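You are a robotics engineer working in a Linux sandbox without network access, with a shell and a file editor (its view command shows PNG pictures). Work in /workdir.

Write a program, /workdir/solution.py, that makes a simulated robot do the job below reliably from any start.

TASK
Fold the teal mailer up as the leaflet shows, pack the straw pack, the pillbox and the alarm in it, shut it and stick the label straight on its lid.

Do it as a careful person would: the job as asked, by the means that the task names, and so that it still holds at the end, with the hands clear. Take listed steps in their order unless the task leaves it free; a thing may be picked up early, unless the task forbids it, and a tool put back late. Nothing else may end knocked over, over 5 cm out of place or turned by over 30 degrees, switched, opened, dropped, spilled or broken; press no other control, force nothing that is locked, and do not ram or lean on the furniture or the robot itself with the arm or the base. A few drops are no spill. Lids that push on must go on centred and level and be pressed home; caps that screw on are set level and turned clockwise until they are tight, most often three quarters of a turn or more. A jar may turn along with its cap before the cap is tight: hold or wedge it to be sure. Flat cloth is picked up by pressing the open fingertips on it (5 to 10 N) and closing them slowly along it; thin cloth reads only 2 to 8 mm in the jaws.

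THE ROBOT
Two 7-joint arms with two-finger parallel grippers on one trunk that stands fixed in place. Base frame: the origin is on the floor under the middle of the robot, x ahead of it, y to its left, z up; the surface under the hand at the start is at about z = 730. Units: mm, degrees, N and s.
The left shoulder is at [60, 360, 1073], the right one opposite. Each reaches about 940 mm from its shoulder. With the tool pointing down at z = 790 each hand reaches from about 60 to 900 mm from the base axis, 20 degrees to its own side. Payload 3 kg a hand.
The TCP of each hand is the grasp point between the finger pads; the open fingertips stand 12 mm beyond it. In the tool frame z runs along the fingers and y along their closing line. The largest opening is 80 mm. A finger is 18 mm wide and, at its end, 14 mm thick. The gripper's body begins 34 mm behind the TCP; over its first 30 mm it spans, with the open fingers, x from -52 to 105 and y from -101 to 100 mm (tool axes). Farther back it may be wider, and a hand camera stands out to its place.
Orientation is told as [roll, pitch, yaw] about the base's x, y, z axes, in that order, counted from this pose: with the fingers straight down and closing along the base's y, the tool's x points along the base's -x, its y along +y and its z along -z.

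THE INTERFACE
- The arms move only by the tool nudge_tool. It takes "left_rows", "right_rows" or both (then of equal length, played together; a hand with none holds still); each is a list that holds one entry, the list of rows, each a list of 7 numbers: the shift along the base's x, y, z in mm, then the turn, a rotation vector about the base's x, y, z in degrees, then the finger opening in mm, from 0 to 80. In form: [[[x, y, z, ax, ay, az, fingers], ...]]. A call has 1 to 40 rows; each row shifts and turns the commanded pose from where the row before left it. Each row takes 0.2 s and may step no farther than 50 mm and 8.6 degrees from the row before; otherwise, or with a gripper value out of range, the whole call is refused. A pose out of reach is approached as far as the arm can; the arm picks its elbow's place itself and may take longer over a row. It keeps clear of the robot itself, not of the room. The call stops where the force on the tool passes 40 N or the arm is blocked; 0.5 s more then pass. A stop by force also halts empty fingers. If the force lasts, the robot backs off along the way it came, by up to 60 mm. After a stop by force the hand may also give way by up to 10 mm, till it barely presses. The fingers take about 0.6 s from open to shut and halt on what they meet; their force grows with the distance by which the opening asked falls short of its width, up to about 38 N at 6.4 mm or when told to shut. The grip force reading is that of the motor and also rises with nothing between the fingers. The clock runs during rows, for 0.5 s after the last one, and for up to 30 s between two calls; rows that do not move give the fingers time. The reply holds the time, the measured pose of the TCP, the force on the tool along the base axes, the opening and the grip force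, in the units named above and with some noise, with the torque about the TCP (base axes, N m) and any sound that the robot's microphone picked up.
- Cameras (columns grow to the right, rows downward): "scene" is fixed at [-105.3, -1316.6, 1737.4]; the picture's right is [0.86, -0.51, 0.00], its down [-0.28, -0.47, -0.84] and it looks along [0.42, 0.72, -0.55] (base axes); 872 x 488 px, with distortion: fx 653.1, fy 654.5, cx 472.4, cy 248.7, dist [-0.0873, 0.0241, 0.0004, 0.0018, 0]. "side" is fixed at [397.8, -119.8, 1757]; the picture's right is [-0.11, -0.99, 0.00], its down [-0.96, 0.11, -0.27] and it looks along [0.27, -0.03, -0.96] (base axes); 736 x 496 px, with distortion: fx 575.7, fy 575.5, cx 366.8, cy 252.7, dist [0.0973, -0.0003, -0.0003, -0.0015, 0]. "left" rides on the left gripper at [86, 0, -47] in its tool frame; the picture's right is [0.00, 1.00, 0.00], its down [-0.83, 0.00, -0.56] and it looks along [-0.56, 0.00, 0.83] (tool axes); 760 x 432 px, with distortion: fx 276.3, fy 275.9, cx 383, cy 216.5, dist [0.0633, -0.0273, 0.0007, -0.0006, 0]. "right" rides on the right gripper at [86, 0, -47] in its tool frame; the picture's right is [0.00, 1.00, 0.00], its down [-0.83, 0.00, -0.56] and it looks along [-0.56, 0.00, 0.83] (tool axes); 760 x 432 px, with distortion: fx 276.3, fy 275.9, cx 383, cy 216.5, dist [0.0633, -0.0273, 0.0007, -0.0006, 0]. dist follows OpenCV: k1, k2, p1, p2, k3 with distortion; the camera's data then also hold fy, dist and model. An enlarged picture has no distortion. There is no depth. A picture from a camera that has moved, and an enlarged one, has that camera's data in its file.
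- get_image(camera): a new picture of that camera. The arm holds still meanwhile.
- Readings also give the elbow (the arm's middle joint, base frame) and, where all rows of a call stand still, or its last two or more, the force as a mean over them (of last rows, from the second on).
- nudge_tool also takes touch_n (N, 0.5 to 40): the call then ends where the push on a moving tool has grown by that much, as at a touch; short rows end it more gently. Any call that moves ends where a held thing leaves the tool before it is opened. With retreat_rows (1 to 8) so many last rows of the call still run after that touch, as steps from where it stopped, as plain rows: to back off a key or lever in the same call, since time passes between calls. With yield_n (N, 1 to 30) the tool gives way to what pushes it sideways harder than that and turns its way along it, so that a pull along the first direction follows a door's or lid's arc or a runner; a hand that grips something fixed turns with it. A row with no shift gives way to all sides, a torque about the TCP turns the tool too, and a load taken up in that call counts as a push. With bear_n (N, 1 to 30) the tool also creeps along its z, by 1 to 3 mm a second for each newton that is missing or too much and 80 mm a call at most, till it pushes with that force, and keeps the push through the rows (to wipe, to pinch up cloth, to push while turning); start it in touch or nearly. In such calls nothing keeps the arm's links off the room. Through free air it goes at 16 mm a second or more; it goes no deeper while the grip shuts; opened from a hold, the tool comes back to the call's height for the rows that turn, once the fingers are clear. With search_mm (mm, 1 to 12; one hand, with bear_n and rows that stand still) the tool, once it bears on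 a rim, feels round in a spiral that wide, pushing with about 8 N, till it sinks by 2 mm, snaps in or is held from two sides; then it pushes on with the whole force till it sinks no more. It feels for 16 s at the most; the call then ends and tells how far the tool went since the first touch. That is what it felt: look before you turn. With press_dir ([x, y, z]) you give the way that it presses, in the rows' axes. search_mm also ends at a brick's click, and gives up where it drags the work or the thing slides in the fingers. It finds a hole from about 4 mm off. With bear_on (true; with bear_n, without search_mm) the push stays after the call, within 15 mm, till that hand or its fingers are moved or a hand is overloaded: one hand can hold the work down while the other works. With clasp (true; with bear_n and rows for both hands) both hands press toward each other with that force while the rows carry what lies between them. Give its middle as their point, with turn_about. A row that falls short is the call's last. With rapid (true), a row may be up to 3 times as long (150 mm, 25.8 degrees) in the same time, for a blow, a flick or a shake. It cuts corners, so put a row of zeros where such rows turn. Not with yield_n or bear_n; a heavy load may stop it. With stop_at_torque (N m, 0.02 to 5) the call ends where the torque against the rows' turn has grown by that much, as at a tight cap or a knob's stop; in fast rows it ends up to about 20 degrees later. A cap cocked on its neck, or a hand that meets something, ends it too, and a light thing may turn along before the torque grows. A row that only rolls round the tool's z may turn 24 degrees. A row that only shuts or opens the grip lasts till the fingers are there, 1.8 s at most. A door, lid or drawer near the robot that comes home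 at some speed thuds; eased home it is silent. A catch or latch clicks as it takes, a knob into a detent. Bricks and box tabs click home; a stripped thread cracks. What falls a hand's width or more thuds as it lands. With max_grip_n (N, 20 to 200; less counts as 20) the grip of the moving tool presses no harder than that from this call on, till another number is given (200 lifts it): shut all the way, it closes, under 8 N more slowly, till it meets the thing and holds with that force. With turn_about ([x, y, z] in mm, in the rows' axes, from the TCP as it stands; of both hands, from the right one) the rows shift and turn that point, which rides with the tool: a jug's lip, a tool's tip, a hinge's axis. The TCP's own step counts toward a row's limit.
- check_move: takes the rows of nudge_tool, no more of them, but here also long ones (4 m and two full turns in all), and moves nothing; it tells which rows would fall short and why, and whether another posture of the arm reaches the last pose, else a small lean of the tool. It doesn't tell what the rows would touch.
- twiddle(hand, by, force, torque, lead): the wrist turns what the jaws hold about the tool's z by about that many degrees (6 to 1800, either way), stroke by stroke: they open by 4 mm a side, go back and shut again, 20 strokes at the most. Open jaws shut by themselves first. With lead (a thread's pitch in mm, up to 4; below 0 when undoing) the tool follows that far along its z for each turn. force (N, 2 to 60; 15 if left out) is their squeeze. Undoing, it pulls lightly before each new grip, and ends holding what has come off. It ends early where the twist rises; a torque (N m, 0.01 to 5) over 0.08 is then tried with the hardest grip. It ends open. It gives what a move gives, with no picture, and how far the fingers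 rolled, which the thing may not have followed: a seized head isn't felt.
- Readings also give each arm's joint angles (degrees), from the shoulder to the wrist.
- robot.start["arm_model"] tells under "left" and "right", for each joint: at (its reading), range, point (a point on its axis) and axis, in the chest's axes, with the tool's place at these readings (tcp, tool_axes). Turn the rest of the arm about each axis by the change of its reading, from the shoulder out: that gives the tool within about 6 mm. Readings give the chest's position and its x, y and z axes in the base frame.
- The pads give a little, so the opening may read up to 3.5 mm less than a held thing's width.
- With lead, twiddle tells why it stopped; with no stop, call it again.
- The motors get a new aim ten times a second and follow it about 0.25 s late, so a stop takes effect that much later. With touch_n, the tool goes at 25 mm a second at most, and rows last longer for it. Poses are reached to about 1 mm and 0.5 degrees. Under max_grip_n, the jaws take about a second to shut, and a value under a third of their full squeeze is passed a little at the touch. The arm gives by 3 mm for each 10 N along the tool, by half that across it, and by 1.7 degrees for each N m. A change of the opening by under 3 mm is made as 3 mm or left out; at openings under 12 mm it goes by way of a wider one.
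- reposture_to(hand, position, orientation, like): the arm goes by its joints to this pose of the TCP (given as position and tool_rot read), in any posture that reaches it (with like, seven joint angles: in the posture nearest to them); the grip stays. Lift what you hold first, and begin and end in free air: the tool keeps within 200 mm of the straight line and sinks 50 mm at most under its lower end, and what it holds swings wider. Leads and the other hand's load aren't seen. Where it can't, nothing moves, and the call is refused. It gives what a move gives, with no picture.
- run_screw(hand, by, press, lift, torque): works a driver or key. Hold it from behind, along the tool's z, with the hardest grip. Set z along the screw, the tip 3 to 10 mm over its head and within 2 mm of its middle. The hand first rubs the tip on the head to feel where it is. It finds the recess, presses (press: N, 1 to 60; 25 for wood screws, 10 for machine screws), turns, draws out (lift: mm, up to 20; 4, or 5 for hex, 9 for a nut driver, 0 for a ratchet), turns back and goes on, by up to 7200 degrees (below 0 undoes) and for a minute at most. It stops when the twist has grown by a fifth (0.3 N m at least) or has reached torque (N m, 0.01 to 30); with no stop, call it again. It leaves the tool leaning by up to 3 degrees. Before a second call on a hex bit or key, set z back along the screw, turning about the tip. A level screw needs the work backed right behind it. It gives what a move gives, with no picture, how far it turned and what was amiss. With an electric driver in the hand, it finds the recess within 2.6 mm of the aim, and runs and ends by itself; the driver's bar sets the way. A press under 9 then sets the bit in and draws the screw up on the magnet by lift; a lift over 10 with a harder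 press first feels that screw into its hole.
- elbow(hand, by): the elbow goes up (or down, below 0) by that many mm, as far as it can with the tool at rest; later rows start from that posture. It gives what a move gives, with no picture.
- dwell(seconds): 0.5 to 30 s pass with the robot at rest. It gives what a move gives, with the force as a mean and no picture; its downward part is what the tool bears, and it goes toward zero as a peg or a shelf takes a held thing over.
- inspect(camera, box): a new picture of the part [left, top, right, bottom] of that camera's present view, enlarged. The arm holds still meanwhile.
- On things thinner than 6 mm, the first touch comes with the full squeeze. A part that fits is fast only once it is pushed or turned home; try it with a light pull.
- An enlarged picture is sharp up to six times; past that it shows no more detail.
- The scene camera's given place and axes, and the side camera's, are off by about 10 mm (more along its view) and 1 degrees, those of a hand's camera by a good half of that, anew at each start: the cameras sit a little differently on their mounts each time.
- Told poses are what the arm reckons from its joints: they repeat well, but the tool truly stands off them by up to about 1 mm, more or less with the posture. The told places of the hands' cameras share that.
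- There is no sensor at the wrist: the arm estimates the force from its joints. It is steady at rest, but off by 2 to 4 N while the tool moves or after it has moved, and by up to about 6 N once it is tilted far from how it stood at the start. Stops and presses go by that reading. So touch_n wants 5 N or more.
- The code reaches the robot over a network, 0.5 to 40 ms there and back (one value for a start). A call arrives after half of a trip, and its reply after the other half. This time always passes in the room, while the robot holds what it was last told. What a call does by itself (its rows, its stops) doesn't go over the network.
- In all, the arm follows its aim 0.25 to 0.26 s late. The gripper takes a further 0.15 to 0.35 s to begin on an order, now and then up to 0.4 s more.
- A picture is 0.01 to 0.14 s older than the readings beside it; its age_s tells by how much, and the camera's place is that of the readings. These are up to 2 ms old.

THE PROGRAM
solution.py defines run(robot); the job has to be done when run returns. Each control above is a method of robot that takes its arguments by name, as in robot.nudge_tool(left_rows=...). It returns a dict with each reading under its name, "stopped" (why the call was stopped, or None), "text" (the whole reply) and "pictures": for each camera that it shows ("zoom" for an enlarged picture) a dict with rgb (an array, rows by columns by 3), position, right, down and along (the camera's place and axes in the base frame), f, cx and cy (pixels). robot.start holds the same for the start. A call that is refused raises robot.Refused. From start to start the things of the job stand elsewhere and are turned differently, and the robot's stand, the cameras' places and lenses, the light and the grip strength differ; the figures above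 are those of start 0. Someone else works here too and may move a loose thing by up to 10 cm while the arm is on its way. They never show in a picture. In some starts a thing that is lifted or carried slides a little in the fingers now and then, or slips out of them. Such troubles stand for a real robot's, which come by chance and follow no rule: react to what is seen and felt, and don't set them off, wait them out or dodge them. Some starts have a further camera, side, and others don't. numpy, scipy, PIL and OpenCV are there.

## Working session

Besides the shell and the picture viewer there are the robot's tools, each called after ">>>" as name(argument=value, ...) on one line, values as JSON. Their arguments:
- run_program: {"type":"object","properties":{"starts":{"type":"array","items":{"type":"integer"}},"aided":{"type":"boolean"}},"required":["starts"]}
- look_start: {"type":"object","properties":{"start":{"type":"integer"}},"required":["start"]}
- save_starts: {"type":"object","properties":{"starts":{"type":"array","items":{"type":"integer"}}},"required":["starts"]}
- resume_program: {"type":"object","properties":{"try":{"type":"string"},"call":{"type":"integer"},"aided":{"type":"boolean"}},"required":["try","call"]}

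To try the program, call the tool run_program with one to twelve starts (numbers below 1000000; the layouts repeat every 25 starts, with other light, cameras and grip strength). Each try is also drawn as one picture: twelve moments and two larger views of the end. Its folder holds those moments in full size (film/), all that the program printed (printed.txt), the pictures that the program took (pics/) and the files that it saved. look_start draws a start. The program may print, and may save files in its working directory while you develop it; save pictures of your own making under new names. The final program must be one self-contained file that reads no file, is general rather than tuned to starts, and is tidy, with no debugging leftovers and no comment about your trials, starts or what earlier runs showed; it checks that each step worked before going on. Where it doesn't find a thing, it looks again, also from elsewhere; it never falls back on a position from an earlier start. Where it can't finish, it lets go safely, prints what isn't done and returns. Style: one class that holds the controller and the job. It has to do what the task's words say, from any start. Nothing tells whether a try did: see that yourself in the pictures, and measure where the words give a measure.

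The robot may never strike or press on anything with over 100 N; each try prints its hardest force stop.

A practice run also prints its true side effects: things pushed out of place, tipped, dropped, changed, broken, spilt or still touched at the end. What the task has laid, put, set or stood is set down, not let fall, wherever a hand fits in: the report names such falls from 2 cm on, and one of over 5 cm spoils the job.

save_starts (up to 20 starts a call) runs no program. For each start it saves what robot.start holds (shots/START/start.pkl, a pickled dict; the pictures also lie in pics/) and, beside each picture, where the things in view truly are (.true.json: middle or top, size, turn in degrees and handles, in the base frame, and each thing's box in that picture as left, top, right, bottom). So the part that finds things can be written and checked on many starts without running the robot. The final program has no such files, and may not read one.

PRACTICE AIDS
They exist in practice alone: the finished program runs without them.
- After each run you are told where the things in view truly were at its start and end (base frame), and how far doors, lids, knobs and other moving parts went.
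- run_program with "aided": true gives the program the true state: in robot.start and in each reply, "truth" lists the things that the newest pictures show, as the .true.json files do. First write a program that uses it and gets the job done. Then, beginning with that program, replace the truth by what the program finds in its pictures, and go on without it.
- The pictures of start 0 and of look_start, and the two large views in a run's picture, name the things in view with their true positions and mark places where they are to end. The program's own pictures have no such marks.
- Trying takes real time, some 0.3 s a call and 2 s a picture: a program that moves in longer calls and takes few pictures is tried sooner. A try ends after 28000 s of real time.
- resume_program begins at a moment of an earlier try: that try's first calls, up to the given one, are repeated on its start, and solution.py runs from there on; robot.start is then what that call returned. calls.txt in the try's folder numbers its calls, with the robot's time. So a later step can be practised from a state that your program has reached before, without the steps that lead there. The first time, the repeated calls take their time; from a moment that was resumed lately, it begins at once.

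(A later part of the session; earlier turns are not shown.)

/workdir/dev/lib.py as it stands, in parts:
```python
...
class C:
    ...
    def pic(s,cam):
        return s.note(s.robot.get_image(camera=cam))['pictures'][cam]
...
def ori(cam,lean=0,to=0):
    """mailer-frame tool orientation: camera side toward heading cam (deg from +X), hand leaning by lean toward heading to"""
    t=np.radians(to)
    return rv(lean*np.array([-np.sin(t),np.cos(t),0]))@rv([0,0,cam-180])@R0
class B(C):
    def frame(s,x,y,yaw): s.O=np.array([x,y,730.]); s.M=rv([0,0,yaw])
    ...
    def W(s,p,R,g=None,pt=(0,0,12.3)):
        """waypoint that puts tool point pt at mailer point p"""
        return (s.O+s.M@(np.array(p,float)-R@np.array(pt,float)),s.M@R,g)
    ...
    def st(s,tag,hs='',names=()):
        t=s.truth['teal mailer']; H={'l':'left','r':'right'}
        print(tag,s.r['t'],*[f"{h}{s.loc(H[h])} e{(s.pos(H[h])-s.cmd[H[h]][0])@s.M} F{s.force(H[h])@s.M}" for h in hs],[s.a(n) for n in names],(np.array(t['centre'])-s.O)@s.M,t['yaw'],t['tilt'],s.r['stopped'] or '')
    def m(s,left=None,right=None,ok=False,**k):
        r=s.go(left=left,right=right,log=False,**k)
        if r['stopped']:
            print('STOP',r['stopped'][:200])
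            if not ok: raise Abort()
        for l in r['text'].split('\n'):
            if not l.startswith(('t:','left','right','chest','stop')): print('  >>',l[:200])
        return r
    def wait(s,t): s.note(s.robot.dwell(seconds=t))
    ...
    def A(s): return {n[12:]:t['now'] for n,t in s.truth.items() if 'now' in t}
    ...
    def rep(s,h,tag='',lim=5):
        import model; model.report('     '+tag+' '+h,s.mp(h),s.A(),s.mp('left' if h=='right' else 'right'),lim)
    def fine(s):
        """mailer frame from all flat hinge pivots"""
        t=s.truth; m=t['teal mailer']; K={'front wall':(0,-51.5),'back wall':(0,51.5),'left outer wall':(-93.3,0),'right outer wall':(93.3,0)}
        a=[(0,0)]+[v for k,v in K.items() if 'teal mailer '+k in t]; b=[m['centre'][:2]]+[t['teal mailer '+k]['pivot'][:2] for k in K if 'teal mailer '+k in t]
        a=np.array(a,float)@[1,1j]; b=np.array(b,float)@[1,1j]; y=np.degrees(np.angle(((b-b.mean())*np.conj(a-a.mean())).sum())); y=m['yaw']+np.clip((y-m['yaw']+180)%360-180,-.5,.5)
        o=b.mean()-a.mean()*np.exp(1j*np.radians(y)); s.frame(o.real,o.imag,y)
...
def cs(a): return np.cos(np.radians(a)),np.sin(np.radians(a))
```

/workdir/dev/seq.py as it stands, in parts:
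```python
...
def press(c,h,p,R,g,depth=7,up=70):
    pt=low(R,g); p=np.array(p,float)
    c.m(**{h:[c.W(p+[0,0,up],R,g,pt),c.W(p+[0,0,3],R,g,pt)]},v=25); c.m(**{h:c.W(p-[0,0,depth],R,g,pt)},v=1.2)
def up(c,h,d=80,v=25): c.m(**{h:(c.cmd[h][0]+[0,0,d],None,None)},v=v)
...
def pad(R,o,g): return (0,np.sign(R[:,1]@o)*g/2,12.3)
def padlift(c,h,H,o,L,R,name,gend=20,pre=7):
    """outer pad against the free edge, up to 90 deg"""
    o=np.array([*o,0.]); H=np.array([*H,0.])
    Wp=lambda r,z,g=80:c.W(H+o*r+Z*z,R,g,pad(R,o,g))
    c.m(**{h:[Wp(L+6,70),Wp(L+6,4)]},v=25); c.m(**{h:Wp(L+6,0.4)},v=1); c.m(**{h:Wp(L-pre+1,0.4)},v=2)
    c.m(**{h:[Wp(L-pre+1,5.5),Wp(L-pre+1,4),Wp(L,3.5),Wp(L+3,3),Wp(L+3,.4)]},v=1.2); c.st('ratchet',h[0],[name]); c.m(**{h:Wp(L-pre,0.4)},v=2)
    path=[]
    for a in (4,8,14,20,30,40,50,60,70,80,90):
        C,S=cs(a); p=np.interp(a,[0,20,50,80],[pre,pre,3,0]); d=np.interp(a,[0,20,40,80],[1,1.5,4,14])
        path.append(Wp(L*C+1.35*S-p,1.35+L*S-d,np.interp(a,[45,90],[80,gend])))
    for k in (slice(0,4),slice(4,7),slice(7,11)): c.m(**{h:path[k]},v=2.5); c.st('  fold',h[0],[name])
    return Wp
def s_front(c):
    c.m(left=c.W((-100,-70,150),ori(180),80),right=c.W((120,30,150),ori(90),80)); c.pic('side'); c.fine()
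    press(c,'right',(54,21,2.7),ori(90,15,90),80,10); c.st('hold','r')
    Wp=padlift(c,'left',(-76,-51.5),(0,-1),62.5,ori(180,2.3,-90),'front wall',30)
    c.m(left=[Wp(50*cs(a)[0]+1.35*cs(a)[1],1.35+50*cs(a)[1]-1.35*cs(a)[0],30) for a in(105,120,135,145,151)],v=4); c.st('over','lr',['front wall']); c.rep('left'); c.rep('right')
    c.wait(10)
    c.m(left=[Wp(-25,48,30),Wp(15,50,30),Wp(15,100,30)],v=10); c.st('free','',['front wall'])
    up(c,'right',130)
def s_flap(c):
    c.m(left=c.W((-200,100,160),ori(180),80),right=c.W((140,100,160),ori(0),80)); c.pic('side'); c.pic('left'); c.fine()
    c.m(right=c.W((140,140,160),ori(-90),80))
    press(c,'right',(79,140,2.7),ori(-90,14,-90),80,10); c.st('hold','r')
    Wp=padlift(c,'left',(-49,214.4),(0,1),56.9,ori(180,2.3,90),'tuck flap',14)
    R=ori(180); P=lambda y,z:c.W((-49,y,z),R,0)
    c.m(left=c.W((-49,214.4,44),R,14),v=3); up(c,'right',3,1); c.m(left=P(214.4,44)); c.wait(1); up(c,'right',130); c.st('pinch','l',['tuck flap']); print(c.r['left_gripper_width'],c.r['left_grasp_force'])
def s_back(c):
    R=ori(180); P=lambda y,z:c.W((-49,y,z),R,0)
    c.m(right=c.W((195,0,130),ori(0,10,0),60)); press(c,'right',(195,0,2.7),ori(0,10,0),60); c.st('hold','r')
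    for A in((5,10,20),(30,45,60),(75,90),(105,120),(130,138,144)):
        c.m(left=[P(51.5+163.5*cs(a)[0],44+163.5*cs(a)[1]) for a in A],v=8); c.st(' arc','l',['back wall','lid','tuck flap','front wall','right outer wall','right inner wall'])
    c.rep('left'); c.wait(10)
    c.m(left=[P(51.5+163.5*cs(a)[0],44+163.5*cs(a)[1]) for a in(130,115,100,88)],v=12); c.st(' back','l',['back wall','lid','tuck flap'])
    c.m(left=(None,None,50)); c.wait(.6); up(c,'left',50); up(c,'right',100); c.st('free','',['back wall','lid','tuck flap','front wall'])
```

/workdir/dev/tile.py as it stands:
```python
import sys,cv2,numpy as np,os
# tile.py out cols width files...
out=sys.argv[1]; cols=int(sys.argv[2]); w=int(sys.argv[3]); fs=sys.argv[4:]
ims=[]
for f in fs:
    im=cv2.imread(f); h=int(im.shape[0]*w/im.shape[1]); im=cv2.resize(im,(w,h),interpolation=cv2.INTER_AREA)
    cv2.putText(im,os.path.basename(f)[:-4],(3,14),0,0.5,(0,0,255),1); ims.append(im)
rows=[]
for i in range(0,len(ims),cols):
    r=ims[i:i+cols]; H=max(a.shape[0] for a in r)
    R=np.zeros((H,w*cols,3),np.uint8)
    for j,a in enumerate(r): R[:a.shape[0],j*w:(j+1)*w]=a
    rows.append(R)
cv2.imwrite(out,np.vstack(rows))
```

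>>> run_program(starts=[6], aided=true)

```text
start 6: the program ran to its end; ended at 29 s after 14 calls; force stops 0; side effects: kit box is still touched; kit box right side is still touched; picture: runs/022_start6/film.png
truly, at the start (base frame, mm): teal mailer middle [420.0, -37.0, 731.0], turned -94.0 degrees; straw pack middle [598.0, 343.0, 738.0], turned -98.0 degrees; teal mailer inside top [424.0, -38.0, 733.0], turned -94.0 degrees; pillbox middle [693.0, 340.0, 738.0], turned 52.0 degrees; alarm middle [385.0, 362.0, 737.0], turned -114.0 degrees; label middle [622.0, -354.0, 805.0], turned -68.0 degrees; teal mailer left inner wall middle [432.0, 156.0, 731.0], turned to -0.0 degrees (shut 90.0, open 0.0); teal mailer back wall middle [503.0, -43.0, 731.0], turned to -0.0 degrees (shut 90.0, open 0.0); teal mailer right back ear middle [494.0, -155.0, 731.0], turned to 0.0 degrees (shut 90.0, open 0.0); teal mailer left wall top middle [430.0, 122.0, 731.0], turned to -0.0 degrees (shut 90.0, open 0.0); teal mailer right outer wall middle [412.0, -162.0, 731.0], turned to -0.0 degrees (shut 90.0, open 0.0); teal mailer lid middle [584.0, -48.0, 731.0], turned to -0.0 degrees (shut 90.0, open 0.0); teal mailer right lid wing middle [577.0, -153.0, 731.0], turned to 0.0 degrees (shut 90.0, open 0.0); teal mailer left outer wall middle [428.0, 87.0, 731.0], turned to -0.0 degrees (shut 90.0, open 0.0); teal mailer right wall top middle [410.0, -197.0, 731.0], turned to -0.0 degrees (shut 90.0, open 0.0); teal mailer front wall middle [337.0, -32.0, 731.0], turned to 0.0 degrees (shut 90.0, open 0.0)
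truly, at the end (base frame, mm): teal mailer middle [424.0, -36.0, 731.0], turned -95.0 degrees; straw pack middle [598.0, 343.0, 738.0], turned -98.0 degrees; teal mailer inside top [428.0, -36.0, 733.0], turned -95.0 degrees; pillbox middle [693.0, 340.0, 738.0], turned 52.0 degrees; alarm middle [385.0, 362.0, 737.0], turned -114.0 degrees; label middle [622.0, -354.0, 805.0], turned -68.0 degrees; teal mailer right outer wall middle [414.0, -161.0, 731.0], turned to 0.0 degrees (shut 90.0, open 0.0); teal mailer left front ear middle [352.0, 83.0, 732.0], turned to 0.0 degrees (shut 90.0, open 0.0); teal mailer back wall middle [507.0, -43.0, 731.0], turned to 0.0 degrees (shut 90.0, open 0.0); teal mailer right back ear middle [496.0, -155.0, 732.0], turned to 0.0 degrees (shut 90.0, open 0.0); teal mailer left outer wall middle [434.0, 89.0, 732.0], turned to 0.0 degrees (shut 90.0, open 0.0); teal mailer front wall middle [342.0, -29.0, 732.0], turned to 0.0 degrees (shut 90.0, open 0.0); teal mailer right wall top middle [411.0, -195.0, 731.0], turned to 0.0 degrees (shut 90.0, open 0.0); teal mailer right front ear middle [334.0, -142.0, 732.0], turned to 0.0 degrees (shut 90.0, open 0.0); teal mailer left wall top middle [437.0, 123.0, 732.0], turned to -0.0 degrees (shut 90.0, open 0.0); teal mailer right inner wall middle [408.0, -229.0, 732.0], turned to -0.0 degrees (shut 90.0, open 0.0)
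truly, parts that move: teal mailer left inner wall turns from 90 (shut) to 0 (open) degrees: -0 at the start, -0 to -0 on the way, -0 at the end; teal mailer back wall turns from 90 (shut) to 0 (open) degrees: -0 at the start, -0 to -0 on the way, 0 at the end; teal mailer right back ear turns from 90 (shut) to 0 (open) degrees: 0 at the start, 0 to 0 on the way, 0 at the end; teal mailer left wall top turns from 90 (shut) to 0 (open) degrees: -0 at the start, -0 to -0 on the way, -0 at the end; teal mailer right outer wall turns from 90 (shut) to 0 (open) degrees: -0 at the start, -0 to -0 on the way, 0 at the end; teal mailer lid turns from 90 (shut) to 0 (open) degrees: -0 at the start, -0 to -0 on the way, -0 at the end; teal mailer right lid wing turns from 90 (shut) to 0 (open) degrees: 0 at the start, 0 to 0 on the way, 0 at the end; teal mailer left outer wall turns from 90 (shut) to 0 (open) degrees: -0 at the start, -0 to -0 on the way, 0 at the end
hold 9.8 r[54.1 12.4  4.4] e[0.1 0.1 9.4] F[ 5.4 -9.5 28.2] [] [-0.4  0.2  1. ] -94.0 0 
ratchet 19.0 l[-76.2 -78.    2.2] e[-0.3 -1.   0.2] F[-0.1 -1.1  0.8] [1.1] [-1.6  3.1  1. ] -94.0 0 
  fold 23.1 l[-76.7 -64.4  22.8] e[-0.7 -0.7 -0. ] F[-1.2 -1.5  0.8] [0.0] [-1.7  4.1  1. ] -95.0 0 
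  fold 25.8 l[-76.8 -53.8  44. ] e[-0.8 -1.3 -0.2] F[-1.3 -2.  -0.4] [0.0] [-1.7  4.1  1. ] -95.0 0 
  fold 28.5 l[-77.1 -49.7  48.4] e[ -1.1 -11.9  -2. ] F[-0.9 -2.2  0.1] [0.0] [-1.7  4.1  1. ] -95.0 0 
SHORT left  row 1 (row 1: the arm would meet the other arm; short by 3.0 mm and 0.0 degrees)
{'left inner wall': -0.0, 'back wall': 0.0, 'right back ear': 0.0, 'left wall top': -0.0, 'right outer wall': 0.0, 'lid': -0.0, 'right lid wing': 0.0, 'left outer wall': 0.0, 'right wall top': 0.0, 'front wall': 0.0, 'left front ear': 0.0, 'right inner wall': -0.0, 'right front ear': 0.0}
```

```bash
cd /workdir && python3 dev/tile.py dev/m.png 3 560 shots/6/pics/000_scene.png shots/16/pics/000_scene.png shots/4/pics/000_scene.png shots/6/pics/000_side.png shots/16/pics/000_side.png shots/4/pics/000_side.png shots/6/pics/000_left.png shots/13/pics/000_scene.png shots/23/pics/000_scene.png
```

```text
(no output)
```

View /workdir/dev/m.png

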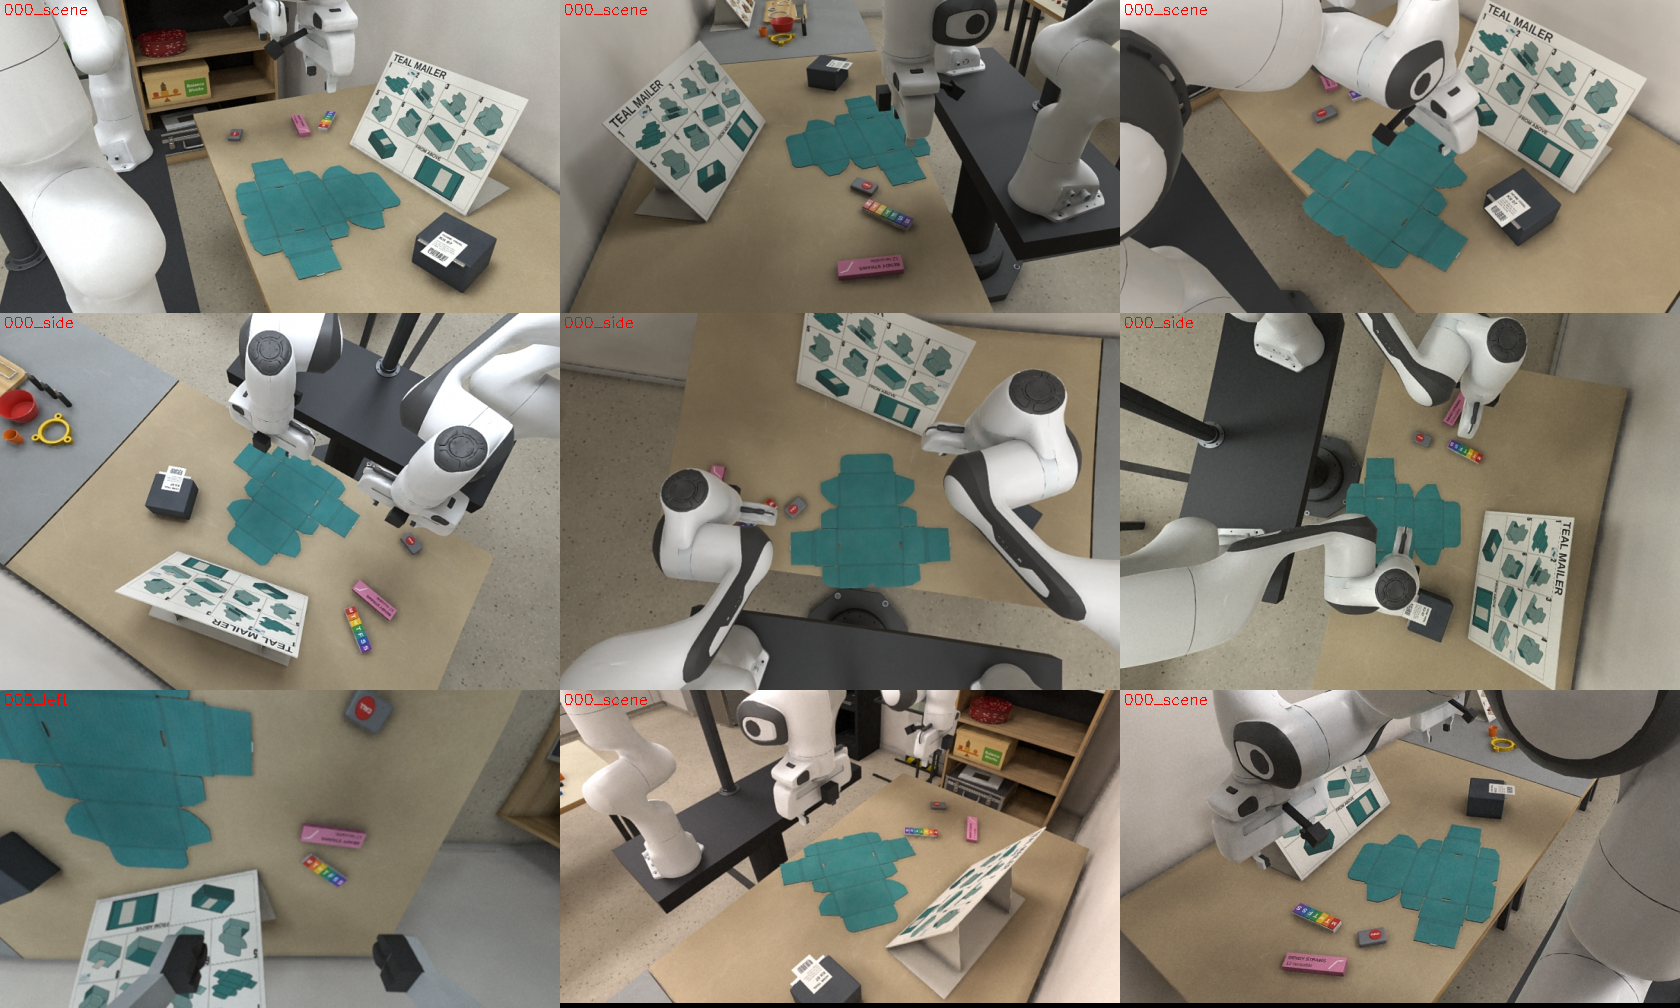

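```bash
cd /workdir
python3 - <<'E'
s=open('/workdir/dev/seq.py').read()
a=s.index('def padlift'); 
s=s[:a]+'''def s_front(c):
    c.m(left=c.W((-150,-70,150),ori(180),80),right=c.W((120,30,150),ori(90),80)); c.pic('side'); c.fine()
    press(c,'right',(100,21,2.7),ori(90,15,90),80,10); c.st('hold','r')
    o=np.array([0,-1,0.]); H=np.array([-58,-51.5,0]); L=62.5; n='front wall'
    def Wp(r,z,lean,g,d=0):
        R=ori(180,lean,-90); p=np.array(pad(R,o,g))-[0,0,d]; return c.W(H+o*r+Z*z,R,g,p)
    c.m(left=[Wp(L+12,60,18,80,6),Wp(L+12,12,18,80,6)],v=25); c.m(left=Wp(L+8,0,18,80,6),v=2); c.st('down','l'); c.m(left=Wp(L-1,0,18,80,6),v=2); c.st('edge','l',[n])
    for A in((4,8),(14,20),(30,40,50),(60,70,80,90)):
        c.m(left=[Wp(L*cs(a)[0]+1.35*cs(a)[1]-np.interp(a,[0,15,40,80],[2,4,3,0]),1.35+L*cs(a)[1]-1.35*cs(a)[0],np.interp(a,[0,50,90],[18,18,5]),np.interp(a,[45,90],[80,30]),np.interp(a,[30,90],[6,12])) for a in A],v=3); c.st('  fold','l',[n])
    c.m(left=[Wp(50*cs(a)[0]+1.35*cs(a)[1],1.35+50*cs(a)[1]-1.35*cs(a)[0],5,30) for a in(105,120,135,145,151)],v=4); c.st('over','lr',[n]); c.rep('left'); c.rep('right')
    c.wait(10)
    c.m(left=[Wp(-25,48,5,30),Wp(15,50,5,30),Wp(15,100,5,30)],v=10); c.st('free','',[n])
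    up(c,'right',130)
def s_back(c):
    c.m(left=c.W((-120,150,160),ori(180),80),right=c.W((200,0,160),ori(0),80)); c.pic('side'); c.pic('left'); c.fine()
    press(c,'right',(188,0,2.7),ori(0,10,0),64,10); c.st('hold','r')
    o=np.array([0,1,0.]); H=np.array([25,51.5,0]); L=219.8; N=['back wall','lid','tuck flap','right inner wall']; R=ori(180,2.3,90)
    Wp=lambda r,z,g=80:c.W(H+o*r+Z*z,R,g,pad(R,o,g))
    c.m(left=[Wp(L+6,70),Wp(L+6,4)],v=25); c.m(left=Wp(L+6,0.4),v=1); c.m(left=Wp(L-4,0.4),v=2); c.st('edge','l',N)
    for A in((2,4),(8,12),(16,20),(25,30),(40,50),(60,70,80,90)):
        c.m(left=[Wp((L-np.interp(a,[0,20,50,90],[4,5,3,0]))*cs(a)[0],(L-np.interp(a,[0,20,50,90],[4,5,3,0]))*cs(a)[1]-np.interp(a,[0,20,50,80],[-.4,0,5,16])) for a in A],v=3 if A[0]<20 else 8); c.st('  fold','l',N)
    for A in((100,110,120),(130,140),(146,),(150,)):
        c.m(left=[Wp(200*cs(a)[0]+1.35*cs(a)[1],1.35+200*cs(a)[1]-1.35*cs(a)[0],40) for a in A],v=10); c.st('  over','l',N+['front wall'])
    c.rep('left'); c.rep('right'); c.wait(10)
    c.m(left=[Wp(200*cs(a)[0]+1.35*cs(a)[1],1.35+200*cs(a)[1]-1.35*cs(a)[0],40) for a in(135,120,105,90,82)],v=15); up(c,'left',50); up(c,'right',100); c.st('free','',N+['front wall'])
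'''
open('/workdir/dev/seq.py','w').write(s)
E
cat > solution.py <<'E'
import sys,time; sys.path.insert(0,'/workdir/dev')
from seq import *
def run(robot):
    c=B(robot); c.frame(420,-37,-94)
    try:
        c.m(left=c.W((-220,50,200),ori(180),80),right=c.W((100,50,200),ori(0),80)); c.pic('side'); c.fine()
        press(c,'right',(0,45,2.7),ori(0),80,5); c.st('press','r')
        c.m(right=c.W((0,15,-2.3),ori(0),80),v=5); c.st('drag','r')
        c.m(right=c.W((0,15,-2.3),ori(12),80),w=2); c.st('turn','r')
        c.m(right=c.W((30,15,-2.3),ori(12),80),v=5); c.st('side','r')
        c.m(right=c.W((0,12,-2.3),ori(4),80),v=5,w=2); c.st('back','r'); up(c,'right',100)
        s_front(c); s_back(c)
    except Abort: pass
    c.pic('scene')
E
```

```text
(no output)
```

>>> run_program(starts=[6], aided=true)

```text
start 6: the program ran to its end; ended at 15 s after 9 calls; force stops 1, the hardest at 40 N; side effects: kit box is still touched; kit box back is still touched; picture: runs/023_start6/film.png
truly, at the start (base frame, mm): teal mailer middle [420.0, -37.0, 731.0], turned -94.0 degrees; straw pack middle [598.0, 343.0, 738.0], turned -98.0 degrees; teal mailer inside top [424.0, -38.0, 733.0], turned -94.0 degrees; pillbox middle [693.0, 340.0, 738.0], turned 52.0 degrees; alarm middle [385.0, 362.0, 737.0], turned -114.0 degrees; label middle [622.0, -354.0, 805.0], turned -68.0 degrees; teal mailer left inner wall middle [432.0, 156.0, 731.0], turned to -0.0 degrees (shut 90.0, open 0.0); teal mailer back wall middle [503.0, -43.0, 731.0], turned to -0.0 degrees (shut 90.0, open 0.0); teal mailer right back ear middle [494.0, -155.0, 731.0], turned to 0.0 degrees (shut 90.0, open 0.0); teal mailer left wall top middle [430.0, 122.0, 731.0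], turned to -0.0 degrees (shut 90.0, open 0.0); teal mailer right outer wall middle [412.0, -162.0, 731.0], turned to -0.0 degrees (shut 90.0, open 0.0); teal mailer lid middle [584.0, -48.0, 731.0], turned to -0.0 degrees (shut 90.0, open 0.0); teal mailer right lid wing middle [577.0, -153.0, 731.0], turned to 0.0 degrees (shut 90.0, open 0.0); teal mailer left outer wall middle [428.0, 87.0, 731.0], turned to -0.0 degrees (shut 90.0, open 0.0); teal mailer right wall top middle [410.0, -197.0, 731.0], turned to -0.0 degrees (shut 90.0, open 0.0); teal mailer front wall middle [337.0, -32.0, 731.0], turned to 0.0 degrees (shut 90.0, open 0.0)
truly, at the end (base frame, mm): teal mailer middle [408.0, -40.0, 731.0], turned -94.0 degrees; straw pack middle [598.0, 343.0, 738.0], turned -98.0 degrees; teal mailer inside top [412.0, -40.0, 733.0], turned -94.0 degrees; pillbox middle [693.0, 340.0, 738.0], turned 52.0 degrees; alarm middle [385.0, 362.0, 737.0], turned -114.0 degrees; label middle [622.0, -354.0, 805.0], turned -68.0 degrees; teal mailer back wall middle [491.0, -46.0, 731.0], turned to -0.0 degrees (shut 90.0, open 0.0); teal mailer front wall middle [326.0, -35.0, 732.0], turned to 0.1 degrees (shut 90.0, open 0.0); teal mailer right back ear middle [482.0, -158.0, 732.0], turned to 0.1 degrees (shut 90.0, open 0.0); teal mailer left back ear middle [497.0, 67.0, 732.0], turned to 0.1 degrees (shut 90.0, open 0.0); teal mailer right outer wall middle [400.0, -165.0, 731.0], turned to 0.0 degrees (shut 90.0, open 0.0); teal mailer left outer wall middle [417.0, 85.0, 732.0], turned to 0.0 degrees (shut 90.0, open 0.0); teal mailer lid middle [572.0, -51.0, 731.0], turned to 0.0 degrees (shut 90.0, open 0.0); teal mailer right front ear middle [319.0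, -147.0, 732.0], turned to 0.1 degrees (shut 90.0, open 0.0); teal mailer left front ear middle [334.0, 78.0, 732.0], turned to 0.1 degrees (shut 90.0, open 0.0); teal mailer right wall top middle [398.0, -200.0, 732.0], turned to 0.0 degrees (shut 90.0, open 0.0)
truly, parts that move: teal mailer left inner wall turns from 90 (shut) to 0 (open) degrees: -0 at the start, -0 to -0 on the way, -0 at the end; teal mailer back wall turns from 90 (shut) to 0 (open) degrees: -0 at the start, -0 to -0 on the way, -0 at the end; teal mailer right back ear turns from 90 (shut) to 0 (open) degrees: 0 at the start, 0 to 0.1 on the way, 0.1 at the end; teal mailer left wall top turns from 90 (shut) to 0 (open) degrees: -0 at the start, -0 to -0 on the way, -0 at the end; teal mailer right outer wall turns from 90 (shut) to 0 (open) degrees: -0 at the start, -0 to -0 on the way, 0 at the end; teal mailer lid turns from 90 (shut) to 0 (open) degrees: -0 at the start, -0 to -0 on the way, 0 at the end; teal mailer right lid wing turns from 90 (shut) to 0 (open) degrees: 0 at the start, 0 to 0 on the way, 0 at the end; teal mailer left outer wall turns from 90 (shut) to 0 (open) degrees: -0 at the start, -0 to -0 on the way, 0 at the end
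press 7.4 r[-0.1 45.6  2.4] e[-0.1  0.6  4.7] F[ 2.9 -2.9 15.2] [] [-0.4  0.2  1. ] -94.0 0 
drag 9.1 r[-0.7 18.7  2.7] e[-0.7  3.7  5. ] F[ 1.5  3.9 10. ] [] [ -1.6 -12.9   1. ] -94.0 0 
turn 10.8 r[-1.9 16.6  2.6] e[-1.9  1.6  4.9] F[-0.6 -1.  10.7] [] [  0.4 -12.8   1. ] -92.0 0 
side 12.5 r[26.9 16.7  2.5] e[-3.   1.7  4.8] F[-4.9 -1.6 11.4] [] [ 22.4 -11.4   1. ] -92.0 0 
STOP stopped in row 7 (right hand): the force on the tool passed its limit at 40 N (the readings are from after the stop); the commanded pose is now the measured one
```

```bash
cd /workdir
cat > solution.py <<'E'
import sys,time; sys.path.insert(0,'/workdir/dev')
from seq import *
def run(robot):
    c=B(robot); c.frame(420,-37,-94)
    try:
        c.m(left=c.W((-220,50,200),ori(180),0),right=c.W((220,50,200),ori(0),0)); c.pic('side'); c.fine()
        w=lambda l,r,z:dict(left=c.W((*l,z),ori(180),0),right=c.W((*r,z),ori(0),0))
        c.m(**w((-157,-78),(157,78),5)); c.m(**w((-157,-78),(157,78),.8),v=1); c.m(**w((-147.5,-68),(147.5,68),.8),v=3); c.st('in','lr')
        for k in(1,2,3):
            c.frame(420-9*k,-37+12*k,-94+4*k/3); c.m(**w((-147.5,-68),(147.5,68),.8),v=4); c.st('mv','lr')
        c.m(**w((-152,-73),(152,73),2),v=4); c.m(**w((-152,-73),(152,73),100))
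        s_front(c); s_back(c)
    except Abort: pass
    c.pic('scene')
E
```

```text
(no output)
```

>>> run_program(starts=[6], aided=true)

```text
start 6: the program ran to its end; ended at 30 s after 20 calls; force stops 1, the hardest at 40 N; side effects: kit box right side is still touched; picture: runs/024_start6/film.png
truly, at the start (base frame, mm): teal mailer middle [420.0, -37.0, 731.0], turned -94.0 degrees; straw pack middle [598.0, 343.0, 738.0], turned -98.0 degrees; teal mailer inside top [424.0, -38.0, 733.0], turned -94.0 degrees; pillbox middle [693.0, 340.0, 738.0], turned 52.0 degrees; alarm middle [385.0, 362.0, 737.0], turned -114.0 degrees; label middle [622.0, -354.0, 805.0], turned -68.0 degrees; teal mailer left inner wall middle [432.0, 156.0, 731.0], turned to -0.0 degrees (shut 90.0, open 0.0); teal mailer back wall middle [503.0, -43.0, 731.0], turned to -0.0 degrees (shut 90.0, open 0.0); teal mailer right back ear middle [494.0, -155.0, 731.0], turned to 0.0 degrees (shut 90.0, open 0.0); teal mailer left wall top middle [430.0, 122.0, 731.0], turned to -0.0 degrees (shut 90.0, open 0.0); teal mailer right outer wall middle [412.0, -162.0, 731.0], turned to -0.0 degrees (shut 90.0, open 0.0); teal mailer lid middle [584.0, -48.0, 731.0], turned to -0.0 degrees (shut 90.0, open 0.0); teal mailer right lid wing middle [577.0, -153.0, 731.0], turned to 0.0 degrees (shut 90.0, open 0.0); teal mailer left outer wall middle [428.0, 87.0, 731.0], turned to -0.0 degrees (shut 90.0, open 0.0); teal mailer right wall top middle [410.0, -197.0, 731.0], turned to -0.0 degrees (shut 90.0, open 0.0); teal mailer front wall middle [337.0, -32.0, 731.0], turned to 0.0 degrees (shut 90.0, open 0.0)
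truly, at the end (base frame, mm): teal mailer middle [402.0, -1.0, 732.0], turned -92.0 degrees; straw pack middle [598.0, 343.0, 738.0], turned -98.0 degrees; teal mailer inside top [406.0, -1.0, 733.0], turned -92.0 degrees; pillbox middle [693.0, 340.0, 738.0], turned 52.0 degrees; alarm middle [385.0, 362.0, 737.0], turned -114.0 degrees; label middle [622.0, -354.0, 805.0], turned -68.0 degrees; teal mailer right outer wall middle [398.0, -125.0, 731.0], turned to -0.0 degrees (shut 90.0, open 0.0); teal mailer left front ear middle [325.0, 115.0, 732.0], turned to 0.1 degrees (shut 90.0, open 0.0); teal mailer front wall middle [320.0, 2.0, 732.0], turned to 1.0 degrees (shut 90.0, open 0.0); teal mailer right wall top middle [397.0, -160.0, 732.0], turned to 0.7 degrees (shut 90.0, open 0.0); teal mailer right back ear middle [480.0, -116.0, 732.0], turned to 0.1 degrees (shut 90.0, open 0.0); teal mailer right inner wall middle [395.0, -194.0, 732.0], turned to -0.0 degrees (shut 90.0, open 0.0); teal mailer right front ear middle [317.0, -110.0, 732.0], turned to 0.0 degrees (shut 90.0, open 0.0); teal mailer left outer wall middle [407.0, 124.0, 732.0], turned to 0.1 degrees (shut 90.0, open 0.0); teal mailer back wall middle [485.0, -3.0, 732.0], turned to 0.0 degrees (shut 90.0, open 0.0); teal mailer left wall top middle [408.0, 159.0, 732.0], turned to -0.0 degrees (shut 90.0, open 0.0)
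truly, parts that move: teal mailer left inner wall turns from 90 (shut) to 0 (open) degrees: -0 at the start, -0 to -0 on the way, -0 at the end; teal mailer back wall turns from 90 (shut) to 0 (open) degrees: -0 at the start, -0 to -0 on the way, 0 at the end; teal mailer right back ear turns from 90 (shut) to 0 (open) degrees: 0 at the start, 0 to 0.1 on the way, 0.1 at the end; teal mailer left wall top turns from 90 (shut) to 0 (open) degrees: -0 at the start, -0 to -0 on the way, -0 at the end; teal mailer right outer wall turns from 90 (shut) to 0 (open) degrees: -0 at the start, -0 to -0 on the way, -0 at the end; teal mailer lid turns from 90 (shut) to 0 (open) degrees: -0 at the start, -0 to -0 on the way, -0 at the end; teal mailer right lid wing turns from 90 (shut) to 0 (open) degrees: 0 at the start, 0 to 0 on the way, 0 at the end; teal mailer left outer wall turns from 90 (shut) to 0 (open) degrees: -0 at the start, -0 to 0.1 on the way, 0.1 at the end
in 8.0 l[-147.2  -67.5    0.4] e[ 0.4  0.5 -0.4] F[-0.8 -3.   0.4] r[147.5  68.5  -0.1] e[-0.   0.5 -0.9] F[ 1.7  1.3 -1.1] [] [-0.4  0.2  1. ] -94.0 0 
mv 9.5 l[-147.   -67.6    0.6] e[ 0.5  0.4 -0.2] F[-0.8 -1.3 -0.1] r[147.7  68.9   0.2] e[ 0.2  0.9 -0.6] F[ 1.9  0.7 -3.1] [] [-0.2  5.   1. ] -94.0 0 
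mv 11.0 l[-146.8  -67.6    0.4] e[ 0.7  0.5 -0.4] F[-1.9 -1.4  0. ] r[148.4  68.2   0.2] e[ 1.   0.2 -0.6] F[ 1.3 -0.1 -0.6] [] [-0.1  4.   2. ] -93.0 0 
mv 12.5 l[-147.4  -67.7    0.3] e[ 0.1  0.3 -0.5] F[-2.2 -1.1  0.4] r[148.5  68.6   0.5] e[ 1.   0.6 -0.3] F[1.4 0.6 0.2] [] [0. 5. 2.] -91.0 0 
hold 22.0 r[100.   11.9   4.4] e[ 0.  -0.5  9.4] F[ 4.3 -9.5 25.5] [] [ 0.  -0.2  1. ] -91.0 0 
down 26.0 l[-57.3 -82.3   7.2] e[ 0.7 -0.2  0.5] F[-1.3 -1.2  0.8] [] [ 0.  -0.2  1. ] -91.0 0 
edge 27.5 l[-57.5 -76.8   6.7] e[ 0.5 -3.6  0. ] F[-3.4 -9.6  0.8] [-0.0] [ 0.  -0.2  1. ] -91.0 0 
  fold 28.8 l[-58.4 -77.   10.8] e[-0.4 -6.3 -4.6] F[ -1.6 -16.1 -14.4] [-0.0] [ 0.  -0.2  1. ] -91.0 0 
STOP stopped in row 3 (right hand): the force on the tool passed its limit at 40 N (the readings are from after the stop); the commanded pose is now the measured one
```

```bash
cd /workdir && sed -i 's/420-9\*k/420-18*k/; s/for k in(1,2,3):/for k in(3,):/' solution.py
```

```text
(no output)
```

>>> run_program(starts=[6], aided=true)

```text
start 6: the program ran to its end; ended at 62 s after 29 calls; force stops 1, the hardest at 41 N; side effects: kit box right inner is still touched; picture: runs/025_start6/film.png
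truly, at the start (base frame, mm): teal mailer middle [420.0, -37.0, 731.0], turned -94.0 degrees; straw pack middle [598.0, 343.0, 738.0], turned -98.0 degrees; teal mailer inside top [424.0, -38.0, 733.0], turned -94.0 degrees; pillbox middle [693.0, 340.0, 738.0], turned 52.0 degrees; alarm middle [385.0, 362.0, 737.0], turned -114.0 degrees; label middle [622.0, -354.0, 805.0], turned -68.0 degrees; teal mailer left inner wall middle [432.0, 156.0, 731.0], turned to -0.0 degrees (shut 90.0, open 0.0); teal mailer back wall middle [503.0, -43.0, 731.0], turned to -0.0 degrees (shut 90.0, open 0.0); teal mailer right back ear middle [494.0, -155.0, 731.0], turned to 0.0 degrees (shut 90.0, open 0.0); teal mailer left wall top middle [430.0, 122.0, 731.0], turned to -0.0 degrees (shut 90.0, open 0.0); teal mailer right outer wall middle [412.0, -162.0, 731.0], turned to -0.0 degrees (shut 90.0, open 0.0); teal mailer lid middle [584.0, -48.0, 731.0], turned to -0.0 degrees (shut 90.0, open 0.0); teal mailer right lid wing middle [577.0, -153.0, 731.0], turned to 0.0 degrees (shut 90.0, open 0.0); teal mailer left outer wall middle [428.0, 87.0, 731.0], turned to -0.0 degrees (shut 90.0, open 0.0); teal mailer right wall top middle [410.0, -197.0, 731.0], turned to -0.0 degrees (shut 90.0, open 0.0); teal mailer front wall middle [337.0, -32.0, 731.0], turned to 0.0 degrees (shut 90.0, open 0.0)
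truly, at the end (base frame, mm): teal mailer middle [373.0, 0.0, 732.0], turned -92.0 degrees; straw pack middle [598.0, 343.0, 738.0], turned -98.0 degrees; teal mailer inside top [377.0, -1.0, 733.0], turned -92.0 degrees; pillbox middle [693.0, 340.0, 738.0], turned 52.0 degrees; alarm middle [385.0, 362.0, 737.0], turned -114.0 degrees; label middle [622.0, -354.0, 805.0], turned -68.0 degrees; teal mailer right inner wall middle [367.0, -194.0, 731.0], turned to 0.6 degrees (shut 90.0, open 0.0); teal mailer right wall top middle [368.0, -160.0, 732.0], turned to -0.6 degrees (shut 90.0, open 0.0); teal mailer right outer wall middle [369.0, -125.0, 732.0], turned to 0.0 degrees (shut 90.0, open 0.0); teal mailer right front ear middle [312.0, -111.0, 761.0], turned to -9.5 degrees (shut 90.0, open 0.0); teal mailer right back ear middle [451.0, -115.0, 732.0], turned to 0.3 degrees (shut 90.0, open 0.0); teal mailer left lid wing middle [540.0, 100.0, 732.0], turned to 0.0 degrees (shut 90.0, open 0.0); teal mailer right lid wing middle [534.0, -110.0, 732.0], turned to 0.0 degrees (shut 90.0, open 0.0); teal mailer left back ear middle [458.0, 110.0, 732.0], turned to 0.0 degrees (shut 90.0, open 0.0); teal mailer front wall middle [319.0, 1.0, 763.0], turned to 85.7 degrees (shut 90.0, open 0.0); teal mailer back wall middle [456.0, -3.0, 732.0], turned to -0.0 degrees (shut 90.0, open 0.0)
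truly, parts that move: teal mailer left inner wall turns from 90 (shut) to 0 (open) degrees: -0 at the start, -0 to -0 on the way, -0 at the end; teal mailer back wall turns from 90 (shut) to 0 (open) degrees: -0 at the start, -0 to 0.1 on the way, -0 at the end; teal mailer right back ear turns from 90 (shut) to 0 (open) degrees: 0 at the start, 0 to 0.3 on the way, 0.3 at the end; teal mailer left wall top turns from 90 (shut) to 0 (open) degrees: -0 at the start, -0 to -0 on the way, -0 at the end; teal mailer right outer wall turns from 90 (shut) to 0 (open) degrees: -0 at the start, -0.1 to -0 on the way, 0 at the end; teal mailer lid turns from 90 (shut) to 0 (open) degrees: -0 at the start, -0 to -0 on the way, -0 at the end; teal mailer right lid wing turns from 90 (shut) to 0 (open) degrees: 0 at the start, 0 to 0 on the way, 0 at the end; teal mailer left outer wall turns from 90 (shut) to 0 (open) degrees: -0 at the start, -0 to -0 on the way, 0 at the end
in 8.1 l[-147.   -67.7    0.3] e[ 0.5  0.2 -0.5] F[-1.6 -1.4  0.7] r[147.6  68.8   0.3] e[ 0.   0.8 -0.5] F[ 1.2 -0.3 -0.1] [] [-0.4  0.2  1. ] -94.0 0 
mv 12.2 l[-146.8  -67.2    0.6] e[ 0.7  0.7 -0.2] F[-2.2 -1.5  0.7] r[146.5  69.8   0.4] e[-1.   1.8 -0.4] F[0.8 0.5 0.4] [] [0. 4. 2.] -91.0 0 
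hold 22.0 r[98.5 13.4  4.5] e[-1.5  1.   9.5] F[ 5.5 -8.3 29.3] [] [0.4 0.2 1. ] -91.0 0 
down 26.0 l[-57.3 -82.2   6.9] e[ 0.7 -0.1  0.2] F[-1.6 -1.1  0.7] [] [-0.6  0.2  1. ] -91.0 0 
edge 27.5 l[-57.8 -73.9   6.8] e[ 0.2 -0.8  0.1] F[-2.3 -4.  -0.2] [0.1] [-0.6  1.2  1. ] -91.0 0 
  fold 28.8 l[-58.3 -72.   14.7] e[-0.3 -1.4 -0.7] F[-3.3 -3.8 -1.5] [7.2] [-0.6  2.2  2. ] -91.0 0 
  fold 30.5 l[-58.7 -68.4  26.7] e[-0.6 -1.4 -1.4] F[-5.1 -5.5 -1.7] [18.4] [-0.6  3.2  2. ] -91.0 0 
  fold 33.2 l[-58.6 -54.3  51.2] e[-0.5 -1.7 -1.1] F[-3.1 -4.6 -1.7] [46.1] [-0.6  4.2  2. ] -91.0 0 
  fold 35.3 l[-57.6 -38.1  53.8] e[ 0.3 -1.2  0.6] F[-2.4 -3.4  2. ] [84.3] [-0.6  4.2  1. ] -92.0 0 
over 39.2 l[-58.    5.   31.7] e[-0.  -1.5  3.7] F[-3.6 -7.7 14.1] r[97.9 16.   4.5] e[-2.   3.6  9.5] F[ 2.1 -2.2 24.8] [142.9] [-1.6  4.2  1. ] -92.0 0 
      left f-/front wall -1.9; nbox/other body 3.7
      right f+/right outer wall -0.0; f-/floor 0.1; f+/table 2.1; f-/table 2.3; f+/right wall top 3.5; body/other nbox 4.0
free 53.0 [85.7] [-1.6  4.2  1. ] -92.0 0 
STOP stopped in row 11 (right hand): the force on the tool passed its limit at 41 N (the readings are from after the stop); the commanded pose is now the measured one
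```

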